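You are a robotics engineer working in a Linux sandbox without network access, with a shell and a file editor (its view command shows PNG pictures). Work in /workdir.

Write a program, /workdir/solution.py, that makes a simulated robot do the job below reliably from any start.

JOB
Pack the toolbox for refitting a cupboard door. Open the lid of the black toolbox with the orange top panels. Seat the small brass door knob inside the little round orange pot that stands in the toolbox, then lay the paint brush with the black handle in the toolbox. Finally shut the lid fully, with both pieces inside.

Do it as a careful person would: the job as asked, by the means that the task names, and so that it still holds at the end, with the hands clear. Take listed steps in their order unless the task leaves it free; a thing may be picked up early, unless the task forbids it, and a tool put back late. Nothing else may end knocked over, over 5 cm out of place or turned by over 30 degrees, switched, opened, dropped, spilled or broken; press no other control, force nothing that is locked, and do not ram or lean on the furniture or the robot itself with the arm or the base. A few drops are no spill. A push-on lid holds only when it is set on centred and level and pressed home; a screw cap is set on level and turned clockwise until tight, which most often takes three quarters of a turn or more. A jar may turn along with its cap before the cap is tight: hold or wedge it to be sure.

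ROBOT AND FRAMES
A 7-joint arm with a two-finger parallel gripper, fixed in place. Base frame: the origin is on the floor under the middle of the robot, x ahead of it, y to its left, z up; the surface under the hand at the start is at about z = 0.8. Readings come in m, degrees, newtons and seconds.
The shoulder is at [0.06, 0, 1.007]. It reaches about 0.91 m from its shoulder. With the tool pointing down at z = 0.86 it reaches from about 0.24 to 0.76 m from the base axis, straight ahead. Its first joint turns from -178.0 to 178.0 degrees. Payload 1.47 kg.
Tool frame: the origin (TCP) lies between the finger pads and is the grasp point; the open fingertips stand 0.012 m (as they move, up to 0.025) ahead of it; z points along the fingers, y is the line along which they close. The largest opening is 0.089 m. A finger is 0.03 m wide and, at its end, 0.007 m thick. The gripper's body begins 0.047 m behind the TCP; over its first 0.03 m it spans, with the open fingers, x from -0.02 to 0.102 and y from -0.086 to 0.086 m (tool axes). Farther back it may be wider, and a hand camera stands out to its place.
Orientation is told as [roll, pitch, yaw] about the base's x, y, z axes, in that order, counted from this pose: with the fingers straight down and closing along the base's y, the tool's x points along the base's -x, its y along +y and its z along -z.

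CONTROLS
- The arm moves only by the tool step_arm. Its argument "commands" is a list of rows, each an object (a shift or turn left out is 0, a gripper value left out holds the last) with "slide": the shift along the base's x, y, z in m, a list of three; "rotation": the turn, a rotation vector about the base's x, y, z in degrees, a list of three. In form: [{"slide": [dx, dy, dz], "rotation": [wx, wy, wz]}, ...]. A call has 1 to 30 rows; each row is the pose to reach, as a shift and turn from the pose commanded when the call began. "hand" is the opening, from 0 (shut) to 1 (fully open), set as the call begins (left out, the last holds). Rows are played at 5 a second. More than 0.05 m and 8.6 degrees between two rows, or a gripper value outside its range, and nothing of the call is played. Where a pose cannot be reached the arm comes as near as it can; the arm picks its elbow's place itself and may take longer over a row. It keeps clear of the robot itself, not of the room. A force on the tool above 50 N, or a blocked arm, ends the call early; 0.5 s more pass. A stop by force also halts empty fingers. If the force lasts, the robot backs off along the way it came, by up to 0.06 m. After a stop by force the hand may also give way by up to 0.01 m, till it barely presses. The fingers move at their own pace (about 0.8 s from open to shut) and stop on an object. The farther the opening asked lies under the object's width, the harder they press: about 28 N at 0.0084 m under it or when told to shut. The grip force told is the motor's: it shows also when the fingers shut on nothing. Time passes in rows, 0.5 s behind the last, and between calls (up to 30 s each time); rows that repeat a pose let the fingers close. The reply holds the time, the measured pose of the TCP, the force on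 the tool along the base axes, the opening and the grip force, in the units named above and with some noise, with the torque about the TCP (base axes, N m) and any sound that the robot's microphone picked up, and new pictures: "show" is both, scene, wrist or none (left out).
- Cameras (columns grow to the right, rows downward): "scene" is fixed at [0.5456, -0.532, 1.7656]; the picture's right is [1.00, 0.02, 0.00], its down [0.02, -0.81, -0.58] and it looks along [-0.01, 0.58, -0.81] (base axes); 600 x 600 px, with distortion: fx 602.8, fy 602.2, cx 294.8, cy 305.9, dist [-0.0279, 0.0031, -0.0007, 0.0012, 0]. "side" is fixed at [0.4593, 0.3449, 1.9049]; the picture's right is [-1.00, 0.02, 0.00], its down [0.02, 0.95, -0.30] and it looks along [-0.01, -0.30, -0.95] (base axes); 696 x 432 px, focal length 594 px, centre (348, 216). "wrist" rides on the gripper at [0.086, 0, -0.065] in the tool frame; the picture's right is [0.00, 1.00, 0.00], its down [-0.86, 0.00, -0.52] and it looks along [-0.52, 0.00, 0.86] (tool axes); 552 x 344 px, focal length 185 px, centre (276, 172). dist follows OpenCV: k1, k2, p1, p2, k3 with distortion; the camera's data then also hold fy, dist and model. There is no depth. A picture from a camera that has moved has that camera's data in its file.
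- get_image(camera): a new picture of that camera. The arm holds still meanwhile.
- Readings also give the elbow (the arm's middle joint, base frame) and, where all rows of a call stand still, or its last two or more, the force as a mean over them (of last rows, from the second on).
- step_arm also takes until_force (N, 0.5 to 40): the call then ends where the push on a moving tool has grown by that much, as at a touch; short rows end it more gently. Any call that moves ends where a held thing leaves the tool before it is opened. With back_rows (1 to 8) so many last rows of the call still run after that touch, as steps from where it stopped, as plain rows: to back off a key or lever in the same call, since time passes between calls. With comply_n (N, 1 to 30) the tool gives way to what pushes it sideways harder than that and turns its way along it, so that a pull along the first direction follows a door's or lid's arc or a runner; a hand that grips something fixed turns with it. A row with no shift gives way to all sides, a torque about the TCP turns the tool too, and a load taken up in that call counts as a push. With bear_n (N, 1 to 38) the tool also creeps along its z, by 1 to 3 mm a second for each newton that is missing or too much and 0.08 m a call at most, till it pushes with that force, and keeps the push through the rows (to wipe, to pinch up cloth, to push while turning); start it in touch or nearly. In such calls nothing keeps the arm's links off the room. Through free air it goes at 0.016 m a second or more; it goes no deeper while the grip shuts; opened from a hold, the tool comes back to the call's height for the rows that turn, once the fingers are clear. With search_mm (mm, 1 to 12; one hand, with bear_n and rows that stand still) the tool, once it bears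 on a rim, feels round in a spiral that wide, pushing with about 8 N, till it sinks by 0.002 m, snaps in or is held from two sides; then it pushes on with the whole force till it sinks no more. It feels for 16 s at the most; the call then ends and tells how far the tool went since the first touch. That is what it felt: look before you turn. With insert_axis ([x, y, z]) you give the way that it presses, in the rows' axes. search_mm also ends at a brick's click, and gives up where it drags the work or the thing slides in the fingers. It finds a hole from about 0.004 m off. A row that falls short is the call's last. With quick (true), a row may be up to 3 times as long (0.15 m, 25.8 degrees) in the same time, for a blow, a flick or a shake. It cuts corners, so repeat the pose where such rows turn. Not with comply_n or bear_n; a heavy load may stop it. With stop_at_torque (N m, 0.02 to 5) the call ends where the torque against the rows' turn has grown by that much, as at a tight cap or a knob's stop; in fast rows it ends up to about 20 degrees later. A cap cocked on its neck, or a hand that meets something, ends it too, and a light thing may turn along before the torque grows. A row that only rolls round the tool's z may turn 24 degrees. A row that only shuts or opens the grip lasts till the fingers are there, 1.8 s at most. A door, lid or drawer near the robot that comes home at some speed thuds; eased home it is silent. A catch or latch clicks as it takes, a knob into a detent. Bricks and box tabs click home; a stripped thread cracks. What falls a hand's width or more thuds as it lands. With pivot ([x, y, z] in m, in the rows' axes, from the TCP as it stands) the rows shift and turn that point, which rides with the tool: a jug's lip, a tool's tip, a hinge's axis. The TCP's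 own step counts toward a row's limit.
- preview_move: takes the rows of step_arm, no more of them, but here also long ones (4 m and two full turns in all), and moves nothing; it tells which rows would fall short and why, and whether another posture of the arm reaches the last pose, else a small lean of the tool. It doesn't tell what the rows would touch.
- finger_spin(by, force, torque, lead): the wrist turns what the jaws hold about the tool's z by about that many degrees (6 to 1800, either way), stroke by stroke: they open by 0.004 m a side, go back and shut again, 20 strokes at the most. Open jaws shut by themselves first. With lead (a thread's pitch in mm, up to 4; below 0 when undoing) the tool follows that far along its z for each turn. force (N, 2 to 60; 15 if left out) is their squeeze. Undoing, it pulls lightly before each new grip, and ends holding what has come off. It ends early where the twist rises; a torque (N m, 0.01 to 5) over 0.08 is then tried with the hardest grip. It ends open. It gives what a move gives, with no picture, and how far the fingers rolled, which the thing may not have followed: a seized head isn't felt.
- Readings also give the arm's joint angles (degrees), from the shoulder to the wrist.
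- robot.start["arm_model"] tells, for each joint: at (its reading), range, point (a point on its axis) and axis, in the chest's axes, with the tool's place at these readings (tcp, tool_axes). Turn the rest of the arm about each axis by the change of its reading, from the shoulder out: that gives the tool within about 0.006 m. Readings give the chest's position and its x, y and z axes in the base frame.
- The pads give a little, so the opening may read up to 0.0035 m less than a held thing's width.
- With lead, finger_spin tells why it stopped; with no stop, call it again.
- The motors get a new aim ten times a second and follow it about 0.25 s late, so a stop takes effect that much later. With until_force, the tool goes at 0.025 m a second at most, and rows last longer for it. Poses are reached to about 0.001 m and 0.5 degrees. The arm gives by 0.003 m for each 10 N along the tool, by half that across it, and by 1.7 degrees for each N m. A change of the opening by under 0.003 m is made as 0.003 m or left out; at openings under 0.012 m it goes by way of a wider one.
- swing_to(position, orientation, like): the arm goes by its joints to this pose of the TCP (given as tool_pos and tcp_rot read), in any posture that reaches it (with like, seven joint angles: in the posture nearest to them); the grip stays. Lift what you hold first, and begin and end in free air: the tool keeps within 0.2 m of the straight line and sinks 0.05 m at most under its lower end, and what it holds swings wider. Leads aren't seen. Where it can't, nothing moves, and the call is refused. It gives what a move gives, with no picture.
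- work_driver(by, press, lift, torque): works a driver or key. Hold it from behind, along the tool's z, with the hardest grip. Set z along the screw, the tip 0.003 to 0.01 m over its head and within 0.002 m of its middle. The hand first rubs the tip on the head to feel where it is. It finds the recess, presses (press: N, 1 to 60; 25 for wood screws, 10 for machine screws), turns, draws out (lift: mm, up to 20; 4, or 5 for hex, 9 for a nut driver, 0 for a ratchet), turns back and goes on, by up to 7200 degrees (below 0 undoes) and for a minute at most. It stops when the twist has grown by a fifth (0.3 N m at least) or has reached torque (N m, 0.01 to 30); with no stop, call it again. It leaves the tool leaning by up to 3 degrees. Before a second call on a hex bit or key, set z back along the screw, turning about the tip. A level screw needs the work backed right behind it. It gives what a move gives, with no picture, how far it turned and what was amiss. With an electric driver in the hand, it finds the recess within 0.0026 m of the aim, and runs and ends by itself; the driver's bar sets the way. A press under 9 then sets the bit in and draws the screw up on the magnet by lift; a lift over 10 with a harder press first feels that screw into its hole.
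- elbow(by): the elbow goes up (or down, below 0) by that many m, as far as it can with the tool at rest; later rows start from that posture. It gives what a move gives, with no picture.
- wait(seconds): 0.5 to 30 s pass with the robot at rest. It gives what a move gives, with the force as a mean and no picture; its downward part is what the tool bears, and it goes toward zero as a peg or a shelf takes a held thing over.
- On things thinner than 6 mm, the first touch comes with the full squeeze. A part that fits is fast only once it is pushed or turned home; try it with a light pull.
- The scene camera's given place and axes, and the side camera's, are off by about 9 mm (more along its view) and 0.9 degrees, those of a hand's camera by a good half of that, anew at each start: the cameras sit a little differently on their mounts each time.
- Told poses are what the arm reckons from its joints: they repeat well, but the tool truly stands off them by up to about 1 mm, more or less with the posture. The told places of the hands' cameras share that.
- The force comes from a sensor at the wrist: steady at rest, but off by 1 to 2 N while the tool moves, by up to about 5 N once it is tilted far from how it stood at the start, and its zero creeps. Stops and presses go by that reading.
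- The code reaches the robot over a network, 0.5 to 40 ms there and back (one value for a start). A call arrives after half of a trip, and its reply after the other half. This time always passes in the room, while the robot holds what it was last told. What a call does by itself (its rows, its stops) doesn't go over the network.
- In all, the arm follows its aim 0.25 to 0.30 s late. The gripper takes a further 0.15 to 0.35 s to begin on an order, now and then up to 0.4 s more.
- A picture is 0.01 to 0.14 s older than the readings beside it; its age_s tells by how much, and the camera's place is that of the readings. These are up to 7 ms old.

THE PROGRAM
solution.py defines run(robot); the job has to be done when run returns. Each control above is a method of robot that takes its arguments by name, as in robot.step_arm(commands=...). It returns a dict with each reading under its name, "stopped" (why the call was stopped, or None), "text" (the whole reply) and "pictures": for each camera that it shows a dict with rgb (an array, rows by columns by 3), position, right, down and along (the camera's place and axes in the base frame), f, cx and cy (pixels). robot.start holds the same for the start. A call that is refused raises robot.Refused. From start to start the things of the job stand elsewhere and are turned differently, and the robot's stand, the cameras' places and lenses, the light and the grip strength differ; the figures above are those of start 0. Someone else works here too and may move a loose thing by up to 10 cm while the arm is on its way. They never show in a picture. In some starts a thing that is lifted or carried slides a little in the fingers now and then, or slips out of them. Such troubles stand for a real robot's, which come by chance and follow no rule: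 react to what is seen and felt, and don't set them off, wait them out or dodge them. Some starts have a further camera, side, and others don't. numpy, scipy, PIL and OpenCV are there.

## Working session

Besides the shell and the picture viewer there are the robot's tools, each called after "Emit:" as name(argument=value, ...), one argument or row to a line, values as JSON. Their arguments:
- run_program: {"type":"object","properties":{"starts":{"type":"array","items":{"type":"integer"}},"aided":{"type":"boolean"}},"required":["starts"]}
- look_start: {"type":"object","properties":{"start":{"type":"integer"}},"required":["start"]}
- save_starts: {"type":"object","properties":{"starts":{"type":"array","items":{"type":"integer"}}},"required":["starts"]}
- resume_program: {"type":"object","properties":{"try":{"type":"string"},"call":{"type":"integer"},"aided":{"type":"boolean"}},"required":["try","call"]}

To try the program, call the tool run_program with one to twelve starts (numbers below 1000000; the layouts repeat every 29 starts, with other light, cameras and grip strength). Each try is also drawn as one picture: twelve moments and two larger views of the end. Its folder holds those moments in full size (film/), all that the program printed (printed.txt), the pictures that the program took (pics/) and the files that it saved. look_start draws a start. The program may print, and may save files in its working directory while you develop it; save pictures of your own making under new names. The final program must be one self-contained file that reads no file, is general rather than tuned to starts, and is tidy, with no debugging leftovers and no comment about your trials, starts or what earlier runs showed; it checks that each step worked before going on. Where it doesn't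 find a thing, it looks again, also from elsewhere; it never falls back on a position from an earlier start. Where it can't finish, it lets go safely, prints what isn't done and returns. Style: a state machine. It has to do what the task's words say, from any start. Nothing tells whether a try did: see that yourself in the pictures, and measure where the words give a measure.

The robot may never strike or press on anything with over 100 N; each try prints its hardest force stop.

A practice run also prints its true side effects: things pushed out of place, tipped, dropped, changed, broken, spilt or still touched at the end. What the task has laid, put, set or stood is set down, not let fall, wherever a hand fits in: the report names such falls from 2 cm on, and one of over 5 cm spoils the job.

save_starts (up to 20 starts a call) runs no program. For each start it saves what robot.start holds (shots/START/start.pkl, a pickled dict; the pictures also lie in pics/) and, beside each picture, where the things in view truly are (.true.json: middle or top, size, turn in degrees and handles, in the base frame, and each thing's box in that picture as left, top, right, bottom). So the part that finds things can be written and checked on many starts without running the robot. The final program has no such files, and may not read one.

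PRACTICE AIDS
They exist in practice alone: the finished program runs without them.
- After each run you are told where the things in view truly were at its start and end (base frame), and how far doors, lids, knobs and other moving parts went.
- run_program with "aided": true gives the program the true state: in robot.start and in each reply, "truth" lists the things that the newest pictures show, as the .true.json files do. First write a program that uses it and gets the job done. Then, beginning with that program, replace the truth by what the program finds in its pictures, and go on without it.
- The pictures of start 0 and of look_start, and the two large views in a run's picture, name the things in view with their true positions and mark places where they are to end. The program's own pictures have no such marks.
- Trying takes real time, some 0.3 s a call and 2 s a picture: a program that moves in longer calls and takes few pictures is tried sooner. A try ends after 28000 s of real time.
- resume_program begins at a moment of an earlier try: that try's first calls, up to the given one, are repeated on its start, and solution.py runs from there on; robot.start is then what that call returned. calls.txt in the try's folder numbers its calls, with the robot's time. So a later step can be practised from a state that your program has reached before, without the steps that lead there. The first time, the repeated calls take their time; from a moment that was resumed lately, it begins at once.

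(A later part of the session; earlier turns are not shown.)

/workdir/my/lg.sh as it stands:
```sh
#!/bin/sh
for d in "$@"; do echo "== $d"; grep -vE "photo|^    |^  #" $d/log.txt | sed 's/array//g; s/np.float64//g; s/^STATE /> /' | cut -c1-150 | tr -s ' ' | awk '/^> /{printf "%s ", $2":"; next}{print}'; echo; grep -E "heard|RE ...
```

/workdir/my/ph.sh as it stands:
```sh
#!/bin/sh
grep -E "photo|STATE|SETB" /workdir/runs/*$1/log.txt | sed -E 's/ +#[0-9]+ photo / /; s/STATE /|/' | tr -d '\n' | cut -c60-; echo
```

Emit:
run_program(
  starts=[195,134,176,31],
  aided=true,
)

```text
start 195: the program ran to its end; ended at 276 s after 184 calls; force stops 0; side effects: none; picture: runs/022_start195/film.png
truly, at the start (base frame, m): toolbox lid middle [0.754, -0.003, 0.935], turned to -0.0 degrees (shut 0.0, open 105.0); cupboard knob middle [0.269, 0.261, 0.817], turned -33.0 degrees; paint brush middle [0.446, 0.044, 0.808], turned 96.0 degrees; toolbox middle [0.754, -0.003, 0.857], turned -103.0 degrees; stirring stick middle [0.304, 0.117, 0.803], turned -109.0 degrees; stirring stick middle [0.268, 0.129, 0.803], turned -107.0 degrees; stirring stick middle [0.34, 0.105, 0.803], turned -109.0 degrees; finished tray middle [0.52, 0.41, 0.82], turned -90.0 degrees; paper sheet middle [0.315, 0.075, 0.8], its own corners [[0.387, 0.192, 0.8], [0.201, 0.153, 0.8], [0.242, -0.043, 0.8], [0.428, -0.003, 0.801]], 100% lying open
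truly, at the end (base frame, m): toolbox lid middle [0.753, 0.0, 0.935], turned to -0.0 degrees (shut 0.0, open 105.0); cupboard knob middle [0.718, -0.123, 0.827], turned -121.0 degrees; paint brush middle [0.709, 0.035, 0.814], turned 86.0 degrees; toolbox middle [0.753, 0.0, 0.857], turned -101.0 degrees; paint brush middle [0.52, -0.051, 0.808], turned -93.0 degrees; paper strip middle [0.493, -0.03, 0.8], its own corners [[0.561, 0.14, 0.8], [0.426, 0.14, 0.8], [0.425, -0.2, 0.8], [0.56, -0.2, 0.8]], 100% lying open; ultrasonic bath start button middle [0.77, 0.313, 0.881], slid to -0.0 (shut 0.0, open 0.004)
truly, parts that move: toolbox lid turns from 0 (shut) to 105 (open) degrees: -0 at the start, -0 to 105 on the way, -0 at the end; ultrasonic bath start button slides from 0 (shut) to 4 (open) mm: -0 at the start, -0 to -0 on the way, -0 at the end
The toolbox is packed and shut.
495 s real, 276 sim

start 134: the program ran to its end; ended at 590 s after 385 calls; force stops 0; side effects: none; picture: runs/022_start134/film.png
truly, at the start (base frame, m): toolbox lid middle [0.438, 0.185, 0.935], turned to -0.0 degrees (shut 0.0, open 105.0); cupboard knob middle [0.815, -0.212, 0.817], turned -126.0 degrees; back box middle [0.368, 0.289, 0.828], turned 36.0 degrees; paint brush middle [0.795, 0.191, 0.808], turned 92.0 degrees; toolbox middle [0.438, 0.185, 0.857], turned 126.0 degrees
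truly, at the end (base frame, m): toolbox lid middle [0.43, 0.186, 0.935], turned to -0.0 degrees (shut 0.0, open 105.0); cupboard knob middle [0.888, -0.173, 0.817], turned -131.0 degrees; back box middle [0.359, 0.29, 0.828], turned 37.0 degrees; paint brush middle [0.406, 0.137, 0.814], turned -60.0 degrees; toolbox middle [0.43, 0.186, 0.857], turned 127.0 degrees; cross screwdriver middle [0.471, 0.13, 0.821], turned 127.0 degrees
truly, parts that move: toolbox lid turns from 0 (shut) to 105 (open) degrees: -0 at the start, -0 to 105 on the way, -0 at the end; ultrasonic bath start button slides from 0 (shut) to 4 (open) mm: -0 at the start, -0 to -0 on the way, -0 at the end; hot air station switch turns from 0 (shut) to 56 (open) degrees: -0 at the start, -0 to -0 on the way, -0 at the end; hot air station heat dial turns from 0 (shut) to 180 (open) degrees: 0 at the start, 0 to 0 on the way, 0 at the end; fuse tester switch turns from 0 (shut) to 56 (open) degrees: -0 at the start, -0 to -0 on the way, -0 at the end
fetch: the fingers did not get hold of the knob
fetch: the fingers did not get hold of the knob
fetch: the fingers did not get hold of the knob
fetch: the fingers did not get hold of the knob
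fetch: the fingers did not get hold of the knob
fetch: the fingers did not get hold of the knob
fetch: the fingers did not get hold of the knob
fetch: the fingers did not get hold of the knob
fetch: the fingers did not get hold of the knob
shut_lid: no clear route for the arm
shut_lid: the fingers missed the handle
shut_lid: the handle is not where it was
locate_box: the toolbox does not show where it was
locate_box: the toolbox does not show where it was
locate_box: the toolbox does not show where it was
Not done: the knob is not packed.
935 s real, 590 sim

start 176: the program ran to its end; ended at 257 s after 156 calls; force stops 0; side effects: none; picture: runs/022_start176/film.png
truly, at the start (base frame, m): toolbox lid middle [0.543, -0.102, 0.935], turned to -0.0 degrees (shut 0.0, open 105.0); cupboard knob middle [0.741, 0.47, 0.817], turned -3.0 degrees; paint brush middle [0.459, 0.345, 0.808], turned -178.0 degrees; toolbox middle [0.543, -0.102, 0.857], turned -5.0 degrees; paint brush middle [0.449, 0.28, 0.808], turned 177.0 degrees; paper strip middle [0.47, 0.307, 0.8], its own corners [[0.64, 0.239, 0.8], [0.64, 0.374, 0.8], [0.3, 0.375, 0.8], [0.3, 0.24, 0.8]], 100% lying open; paint kettle middle [0.38, 0.483, 0.843], turned 90.0 degrees
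truly, at the end (base frame, m): toolbox lid middle [0.553, -0.105, 0.935], turned to -0.0 degrees (shut 0.0, open 105.0); cupboard knob middle [0.665, -0.081, 0.827], turned 88.0 degrees; paint brush middle [0.498, -0.125, 0.814], turned -21.0 degrees; toolbox middle [0.553, -0.105, 0.857], turned -6.0 degrees
truly, parts that move: toolbox lid turns from 0 (shut) to 105 (open) degrees: -0 at the start, -0 to 105 on the way, -0 at the end; ultrasonic bath start button slides from 0 (shut) to 4 (open) mm: -0 at the start, -0 to -0 on the way, -0 at the end; fuse tester switch turns from 0 (shut) to 56 (open) degrees: -0 at the start, -0 to -0 on the way, -0 at the end
The toolbox is packed and shut.
438 s real, 257 sim

start 31: the simulator could not run this start; take another
```

```bash
cd /workdir/my; ./lg.sh /workdir/runs/022_start176 | grep -E "hollow|pot" | cut -c1-170;  ./lg.sh /workdir/runs/022_start134 | cut -c1-170 | grep -vE "^direct|^recover: inspect|^SETBACK fetch the fing"; ./ph.sh 022_start134 | cut -c1-1500
```

```text
inspect: pot [0.117 0.062 0.806] False share 0.0 brush False
fetch_pot: hollow [(0.7855896949768066), (0.8558144569396973)] -153.64837573325553
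stow: stow None the pot [14.243 44. ] cost 2.1
inspect: pot [0.112 0.038 0.806] True share 0.0 brush False
inspect: pot [0.111 0.041 0.806] True share 1.0 brush False
inspect: pot [0.108 0.039 0.806] True share 1.0 brush True
== /workdir/runs/022_start134
survey: prepare: direct the knob 3.5812581688252405
fetch: search the brush [0.792 0.189 0.8 ] (([0.794, 0.19 , 0.8 ]), None)
pick the brush [0.792 0.146 0.832] pitch/roll [20. 8.] cost 0.5 0 [0. 0. 0.]
park: park the brush [ 0.617 -0.206 0.833] 1.1173566213420567
short of place [ 0.001 -0. 0. ]
prepare: direct the knob 3.5812581688252405
open_lid: grip [-25. 180. -30. 0. 20.]
inspect: pot [ 0.123 -0.003 0.806] True share 0.0 brush False
fetch: search the knob [ 0.816 -0.21 0.8 ] (([ 0.814, -0.21 , 0.8 ]), None)
pick the knob [ 0.815 -0.206 0.845] pitch/roll [20. 12.] cost 2.3 [-0.001 -0.003 0. ]
fetch: search the knob [ 0.814 -0.21 0.8 ] (([ 0.886, -0.17 , 0.8 ]), None)
search the knob [ 0.886 -0.17 0.8 ] (([ 0.886, -0.172, 0.8 ]), None)
pick the knob [ 0.875 -0.169 0.837] pitch/roll [42. 0.] cost 1.7 [ 0.002 -0. 0. ]
fetch: search the knob [ 0.886 -0.172 0.8 ] (([ 0.888, -0.171, 0.8 ]), None)
pick the knob [ 0.874 -0.166 0.837] pitch/roll [ 42. -24.] cost 3.7 [ 0.001 -0.001 0. ]
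fetch: search the knob [ 0.888 -0.171 0.8 ] (([ 0.887, -0.173, 0.8 ]), None)
pick the knob [ 0.876 -0.172 0.838] pitch/roll [30. 24.] cost 3.6 [0.001 0.002 0. ]
fetch: search the knob [ 0.887 -0.173 0.8 ] (([ 0.886, -0.172, 0.8 ]), None)
pick the knob [ 0.875 -0.169 0.837] pitch/roll [42. 0.] cost 1.7 [ 0. -0. 0.]
fetch: search the knob [ 0.886 -0.172 0.8 ] (([ 0.887, -0.173, 0.8 ]), None)
pick the knob [ 0.876 -0.174 0.838] pitch/roll [-30. 24.] cost 3.8 [-0. 0. 0.]
fetch: search the knob [ 0.887 -0.173 0.8 ] (([ 0.886, -0.171, 0.8 ]), None)
pick the knob [ 0.876 -0.169 0.838] pitch/roll [ 30. -24.] cost 3.6 [ 0. -0.001 0. ]
fetch: search the knob [ 0.886 -0.171 0.8 ] (([ 0.887, -0.172, 0.8 ]), None)
pick the knob [ 0.876 -0.171 0.838] pitch/roll [30. 24.] cost 3.6 [0.001 0.001 0. ]
fetch: search the knob [ 0.887 -0.172 0.8 ] (([ 0.886, -0.174, 0.8 ]), None)
pick the knob [ 0.874 -0.171 0.837] pitch/roll [42. 0.] cost 1.7 [0. 0.001 0. ]
fetch: fetch: search the brush [ 0.604 -0.164 0.8 ] (([ 0.604, -0.163, 0.8 ]), None)
pick the brush [ 0.618 -0.199 0.828] pitch/roll [10. 0.] cost 0.6 0 [0. 0. 0.]
stow: stow None the brush [-0.025 0.048 3.019] [ 9.7 14. ] cost 0.7
short of place [-0. 0. 0.001]
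inspect: pot [ 0.128 -0.004 0.806] True share 5.1399214e-19 brush True
shut_lid: grip [ 0. 0. 15. -25. 45.]
locate_box: located (([ 0.154, -0.188, 0.126]), (105.64796794033705))
shut_lid: grip [ 0. 180. 0. 0. 35.]
locate_box: located (([ 0.002, -0.028, -0.119]), (105.2530530435389))
shut_lid: grip [ 0. 180. 0. 0. 35.]
locate_box: located None
located None
SETBACK locate_box the toolbox does not show where it was
located None
SETBACK locate_box the toolbox does not show where it was
located None
SETBACK locate_box the toolbox does not show where it was
inspect: pot [ 0.119 -0.012 0.806] True share 1.6062254e-19 brush True
shut_lid: grip [ 0. 0. 15. -25. 45.]
locate_box: located (([ 0.001, 0.001, -0.012]), (-0.010249494220521587))
finish: 
  #109 t190 step_arm 4 {'until_force': 6} [ 0.868 -0.174  0.875] w0.0555 F [-1.1 -0.8 -0.5] stopped in row 4: the arm was blocked (forearm on something outside)
  #126 t217 step_arm 4 {'until_force': 6} [ 0.872 -0.17   0.854] w0.0555 F [-1.   0.2 -0.4] stopped in row 4: the arm was blocked (forearm on something outside)
  #143 t238 step_arm 4 {'until_force': 6} [ 0.87  -0.172  0.872] w0.0555 F [-1.  -0.2 -0.3] stopped in row 4: the arm was blocked (forearm on something outside)
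  #160 t263 step_arm 3 {'until_force': 6} [ 0.867 -0.172  0.873] w0.0555 F [-1.1 -0.5 -0.6] stopped in row 3: the arm was blocked (forearm on something outside)
  #178 t291 step_arm 3 {'until_force': 6} [ 0.864 -0.179  0.888] w0.0555 F [-1.1 -0.2 -0.4] stopped in row 2: the arm was blocked (forearm on something outside)
  #194 t314 step_arm 3 {'until_force': 6} [ 0.868 -0.172  0.877] w0.0555 F [-1.  -0.7 -0.6] stopped in row 3: the arm was blocked (forearm on something outside)
  #211 t339 step_arm 4 {'until_force': 6} [ 0.87  -0.174  0.875] w0.0555 F [-1.2 -0.4 -0.1] stopped in row 4: the arm was blocked (forearm on something outside)
  #228 t362 step_arm 3 {'until_force': 6} [ 0.866 -0.173  0.874] w0.0555 F [-1.2 -0.6 -0.5] stopped in row 3: the arm was blocked (forearm on something outside)
0|prepare|fetch 21 22|park|prepare|open_lid 23 24|inspect 25 26|fetch 27 28SETBACK fetch the fingers did not get hold of the knob|recover|inspect 29 30|fetch 31 32 33SETBACK fetch the fingers did not get hold of the knob|recover|inspect 34 35|fetch 36 37SETBACK fetch the fingers did not get hold of the knob|recover|inspect 38 39|fetch 40 41SETBACK fetch the fingers did not get hold of the knob|recover|inspect 42 43|fetch 44 45SETBACK fetch the fingers did not get hold of the knob|recover|inspect 46 47|fetch 48 49SETBACK fetch the fingers did not get hold of the knob|recover|inspect 50 51|fetch 52 53SETBACK fetch the fingers did not get hold of the knob|recover|inspect 54 55|fetch 56 57SETBACK fetch the fingers did not get hold of the knob|recover|inspect 58 59|fetch 60 61SETBACK fetch the fingers did not get hold of the knob|recover|inspect 62 63|fetch|fetch 64 65|stow|inspect 66 67|shut_lid|locate_box 68 69|shut_lid 70|locate_box 71 72|shut_lid 73|locate_box 74 75 76 77SETBACK locate_box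 the toolbox does not show where it was|recover|inspect 78 79 80 81|locate_box 82 83 84 85SETBACK locate_box the toolbox does not show where it was|recover|inspect 86 87 88 89|locate_box 90 91 92 93SETBACK locate_box the toolbox does not show where it was|recover|inspect 94 95 96 97|locate_box 98 99|inspect 100 101|shut_lid 102|locate_box 103 104|finish
```

View /workdir/runs/022_start134/film.png

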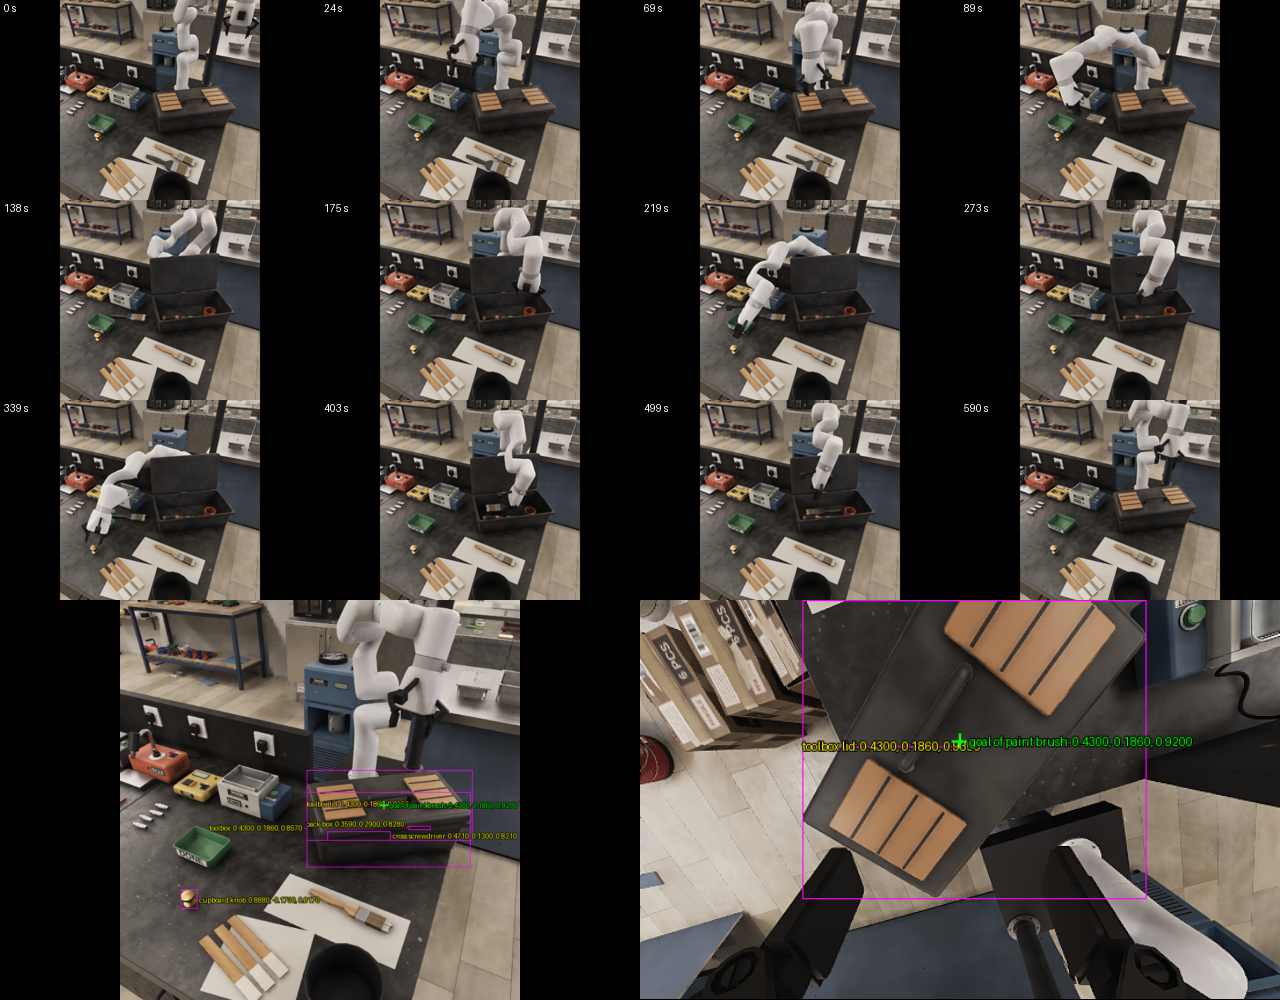

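```bash
cd /workdir/my; wc -l src/*.py; cat src/a_head.py
```

```text
   223 src/a_head.py
   250 src/b_world.py
   184 src/c_arm.py
   148 src/d_box.py
   133 src/e_room.py
   261 src/f_things.py
   330 src/h_plan.py
   452 src/j_job.py
    42 src/x_dev.py
  2023 total
"""Packs the toolbox: lid open, brass knob into the orange pot, black brush into the box, lid shut."""
import copy
from collections import Counter

import cv2
import numpy as np
from scipy import ndimage, sparse
from scipy.optimize import least_squares
from scipy.sparse.csgraph import dijkstra
from scipy.spatial.transform import Rotation

BENCH = 0.8
UP = np.array([0.0, 0.0, 1.0])
FULL_OPENING = 0.089
RING = 24
rad = np.radians


class Setback(Exception):
    """A step did not work out; the state machine decides what to try next."""


# ---------------------------------------------------------------- geometry

def unit(v):
    v = np.asarray(v, float)
    return v / np.maximum(np.linalg.norm(v, axis=-1, keepdims=True), 1e-12)


def level(angle):
    """Horizontal unit vectors with the given headings."""
    return np.stack([np.cos(angle), np.sin(angle), np.zeros_like(angle)], -1)


def turn(axis, angle):
    """Rotation matrices about the given axes; broadcasts."""
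    vector = np.asarray(axis, float) * np.asarray(angle, float)[..., None]
    return Rotation.from_rotvec(vector.reshape(-1, 3)).as_matrix().reshape(vector.shape + (3,))


def turn_between(target, source):
    """Rotation vectors that take the source frames to the target frames."""
    m = target @ np.swapaxes(source, -1, -2)
    v = 0.5 * np.stack([m[..., 2, 1] - m[..., 1, 2], m[..., 0, 2] - m[..., 2, 0], m[..., 1, 0] - m[..., 0, 1]], -1)
    sine = np.linalg.norm(v, axis=-1, keepdims=True)
    cosine = (np.trace(m, axis1=-2, axis2=-1)[..., None] - 1) / 2
    return v * np.arctan2(sine, cosine) / np.maximum(sine, 1e-9)


def turn_about_up(target, source):
    m = target @ source.T
    return np.arctan2(m[1, 0] - m[0, 1], m[0, 0] + m[1, 1])


def hand_frame(heading, pitch=0.0, roll=0.0):
    """Tool axes with the camera towards heading; pitch leans the fingers that way, roll across it."""
    heading, pitch, roll = np.broadcast_arrays(heading, pitch, roll)
    return turn(UP, heading) @ turn([1, 0, 0], roll) @ turn([0, -1, 0], pitch) @ np.diag([1.0, -1.0, -1.0])


def apply(frames, vectors):
    return (frames @ np.asarray(vectors, float)[..., None])[..., 0]


def place_points(poses, points):
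    """Points of a thing's own frame, for each of its poses (x, y, yaw)."""
    return np.swapaxes(turn(UP, poses[:, 2]) @ points.T, 1, 2) + (poses * [1, 1, 0])[:, None]


def wrap(angle):
    return (angle + np.pi) % (2 * np.pi) - np.pi


def combinations(*values):
    return [v.ravel() for v in np.meshgrid(*values, indexing="ij")]


def rings(*profile):
    """Points on a solid of revolution about z, given as (radius, height) pairs."""
    return np.vstack([r * level(2 * np.pi * np.arange(RING) / RING) + z * UP for r, z in profile])


def block_distance(*excess):
    """Signed distance to a block, from how far a point lies outside it along each axis."""
    outside = np.sqrt(sum(np.maximum(e, 0) ** 2 for e in excess))
    return outside + np.minimum(np.maximum.reduce(excess), 0)


def segment_distance(points, a, b):
    offset, along = points - a[:, None], (b - a)[:, None]
    t = np.clip((offset * along).sum(-1) / (along * along).sum(-1), 0, 1)
    return np.linalg.norm(offset - t[..., None] * along, axis=-1)


# ---------------------------------------------------------------- the arm's model

SHOULDER = np.array([0.06, 0.0, 1.007])
POLE = np.array([-0.11, 0.17])
JOINT_LOW = rad([-172, -113, -172, 30, -172, -92, -172])
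JOINT_HIGH = rad([172, 115, 172, 172, 172, 170, 172])
JOINT_OFFSETS = np.array([[0, 0, 0], [0, 0, 0], [0, 0, .293], [.0525, 0, 0], [-.0775, 0, .3425], [0, 0, 0],
                          [-.076, 0, .097]])
FLANGE_TO_TCP = 0.1498
LINK_BALLS = {
    1: [(0, .06, .07, .058), (0, .02, .13, .055), (0, 0, .19, .052)],
    2: [(0, 0, -.06, .052), (.0525, 0, 0, .054)],
    3: [(0, -.07, 0, .054), (-.04, -.07, .045, .052), (-.0775, -.045, .085, .052), (-.0775, 0, .1, .05),
        (-.0775, 0, .15, .048), (-.0775, 0, .19, .046)],
    4: [(0, -.01, -.125, .04), (0, -.04, -.09, .034), (0, -.055, -.05, .036), (0, -.045, 0, .048)],
    5: [(0, 0, 0, .048), (0, .035, 0, .05), (-.04, .01, 0, .048), (-.076, 0, 0, .046), (-.035, .015, .035, .046),
        (-.076, 0, .05, .042), (-.076, 0, .09, .042)]}
ARM_BALLS = sum(map(len, LINK_BALLS.values()))
PALM_BALLS = [(.004, .027, -.07, .027), (.004, -.027, -.07, .027), (.004, 0, -.07, .027), (0, .016, -.115, .037),
              (0, -.016, -.115, .037), (-.038, 0, -.1, .025), (.087, 0, -.082, .028), (.055, 0, -.11, .016),
              (0, 0, -.165, .04)]
CAMERA_PLACE = np.array([0.086, 0.0, -0.065])
CAMERA_LEAN = rad(31)


def fingertip(opening):
    """How far the fingertips stand ahead of the TCP."""
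    return -0.030 + np.sqrt(0.055 ** 2 - (opening / 2 - 0.009) ** 2)


def knuckle(opening):
    return opening / 2 + 0.051 - 0.16 * max(opening - 0.04, 0), fingertip(opening) - 0.068 - 0.2 * max(opening - 0.04, 0)


def hand_balls(opening, load=None):
    """Balls (x, y, z, radius) in the tool frame that fill the palm, the finger links, the pads and the load."""
    tip, half = fingertip(opening), opening / 2
    out, back = knuckle(opening)
    balls = list(PALM_BALLS)
    for side in (1, -1):
        balls += [(0, side * (out - .008), back - .004, .009), (0, side * (half + .012), tip - .046, .014)]
    for side, x in zip(*combinations([1, -1], [1, -1])):
        balls += [(x * .012, side * (half + .0035), tip - .004, .004), (x * .009, side * (half + .0065), tip - .02, .007)]
    return np.array(balls) if load is None else np.vstack([balls, load])


def forward(q):
    """Joint origins, link frames, TCP and tool axes for joint angles q of shape (..., 7)."""
    q = np.asarray(q, float)
    frame = np.broadcast_to(np.eye(3), q.shape[:-1] + (3, 3))
    place = np.broadcast_to(SHOULDER, q.shape[:-1] + (3,))
    places, frames = [], []
    for i, offset in enumerate(JOINT_OFFSETS):
        x, y, z = frame[..., 0], frame[..., 1], frame[..., 2]
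        place = place + offset[0] * x + offset[2] * z
        c, s = np.cos(q[..., i, None]), np.sin(q[..., i, None])
        frame = np.stack([c * x - s * z, y, c * z + s * x] if i % 2 else [c * x + s * y, c * y - s * x, z], -1)
        places.append(place)
        frames.append(frame)
    return places, frames, place + FLANGE_TO_TCP * frame[..., 2], frame * [-1, -1, 1]


def inverse(q, place, axes, steps, keep_swivel=False):
    """Least joint motion from q to a tool pose, as the robot makes it; also tells where the pose is met."""
    for step in range(steps + 1):
        places, frames, tcp, tool = forward(q)
        error = np.concatenate([place - tcp, 0.3 * turn_between(axes, tool)], -1)
        if step == steps:
            break
        joint_axes = np.stack([f[..., 1 if i % 2 else 2] for i, f in enumerate(frames)], -2)
        rows = np.concatenate([np.cross(joint_axes, tcp[..., None, :] - np.stack(places, -2)), 0.3 * joint_axes], -1)
        if keep_swivel:
            rows[..., 2, :] = 0
        gram = np.swapaxes(rows, -1, -2) @ rows + 3e-5 * np.eye(6)
        change = (rows @ np.linalg.solve(gram, error[..., None]))[..., 0]
        q = q + change * np.minimum(1, 0.5 / np.maximum(np.abs(change).max(-1, keepdims=True), 1e-9))
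        q[..., 3] = np.maximum(q[..., 3], rad(26))
    return q, np.linalg.norm(error, axis=-1) < 1e-3


def within_limits(q):
    return ((q > JOINT_LOW) & (q < JOINT_HIGH)).all(-1)


def postures(place, axes, swivels=(0, 40, -40)):
    """Elbow-up joint solutions for tool poses; returns the pose each belongs to, and the solutions."""
    index, flip, swivel = combinations(np.arange(len(place)), [1, -1], rad(swivels))
    along = axes[index, :, 2]
    flange = place[index] - 0.2468 * along - SHOULDER
    inward = unit(0.15 * UP - flange * [1, 1, 0] - 0.5 * flange * UP)
    wrist = flange + 0.076 * flip[:, None] * unit(inward - along * (inward * along).sum(-1, keepdims=True))
    near = np.linalg.norm(wrist, axis=1) < 0.67
    index, flip, swivel, wrist = index[near], flip[near], swivel[near], wrist[near]
    span, upper, fore = np.clip(np.linalg.norm(wrist, axis=1), 0.1, 0.64), 0.2977, 0.3512
    q = np.zeros((len(index), 7))
    q[:, 3] = np.arccos((span ** 2 - upper ** 2 - fore ** 2) / (2 * upper * fore)) + rad(22.9)
    q[:, 1] = (np.arctan2(np.hypot(wrist[:, 0], wrist[:, 1]), wrist[:, 2]) - rad(10.2)
               - np.arccos(np.clip((span ** 2 + upper ** 2 - fore ** 2) / (2 * span * upper), -1, 1)))
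    q[:, 2] = swivel
    reached = forward(q)[0][4] - SHOULDER
    q[:, 0] = np.arctan2(wrist[:, 1], wrist[:, 0]) - np.arctan2(reached[:, 1], reached[:, 0])
    m = np.swapaxes(forward(q)[1][3], -1, -2) @ (axes[index] * [-1, -1, 1])
    q[:, 4] = np.arctan2(flip * m[:, 1, 2], flip * m[:, 0, 2])
    q[:, 5] = flip * np.arccos(np.clip(m[:, 2, 2], -1, 1))
    q[:, 6] = np.arctan2(flip * m[:, 2, 1], -flip * m[:, 2, 0])
    q, met = inverse(q, place[index], axes[index], 9, keep_swivel=True)
    q = wrap(q)
    good = met & within_limits(q)
    return index[good], q[good]


def ball_centres(q, tool_balls):
    places, frames, tcp, tool = forward(q)
    parts = [(places[i], frames[i], np.array(balls)) for i, balls in LINK_BALLS.items()] + [(tcp, tool, tool_balls)]
    centres = [p[:, None] + np.swapaxes(f @ b[:, :3].T, 1, 2) for p, f, b in parts]
    return np.concatenate(centres, 1).astype("f4"), np.concatenate([b[:, 3] for _, _, b in parts]).astype("f4")


def own_room(centres, radii):
    """Least gap between the arm and itself, its stand and the camera pole."""
    x, y, z = np.moveaxis(centres, -1, 0)
    gap = (np.hypot(x - POLE[0], y - POLE[1]) - 0.05 - radii).min(1)
    outer = slice(15, ARM_BALLS + len(PALM_BALLS) + 4)
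    column = np.sqrt((x - SHOULDER[0]) ** 2 + y ** 2 + np.maximum(z - SHOULDER[2], 0) ** 2) - 0.08 - radii
    gap = np.minimum(gap, column[:, 15:].min(1))
    for a, b, part in ((0, 3, outer), (8, 11, slice(ARM_BALLS, None))):
        distance = segment_distance(centres[:, part], centres[:, a], centres[:, b]) - 0.068 - radii[part]
        gap = np.minimum(gap, distance.min(1))
    return gap
```

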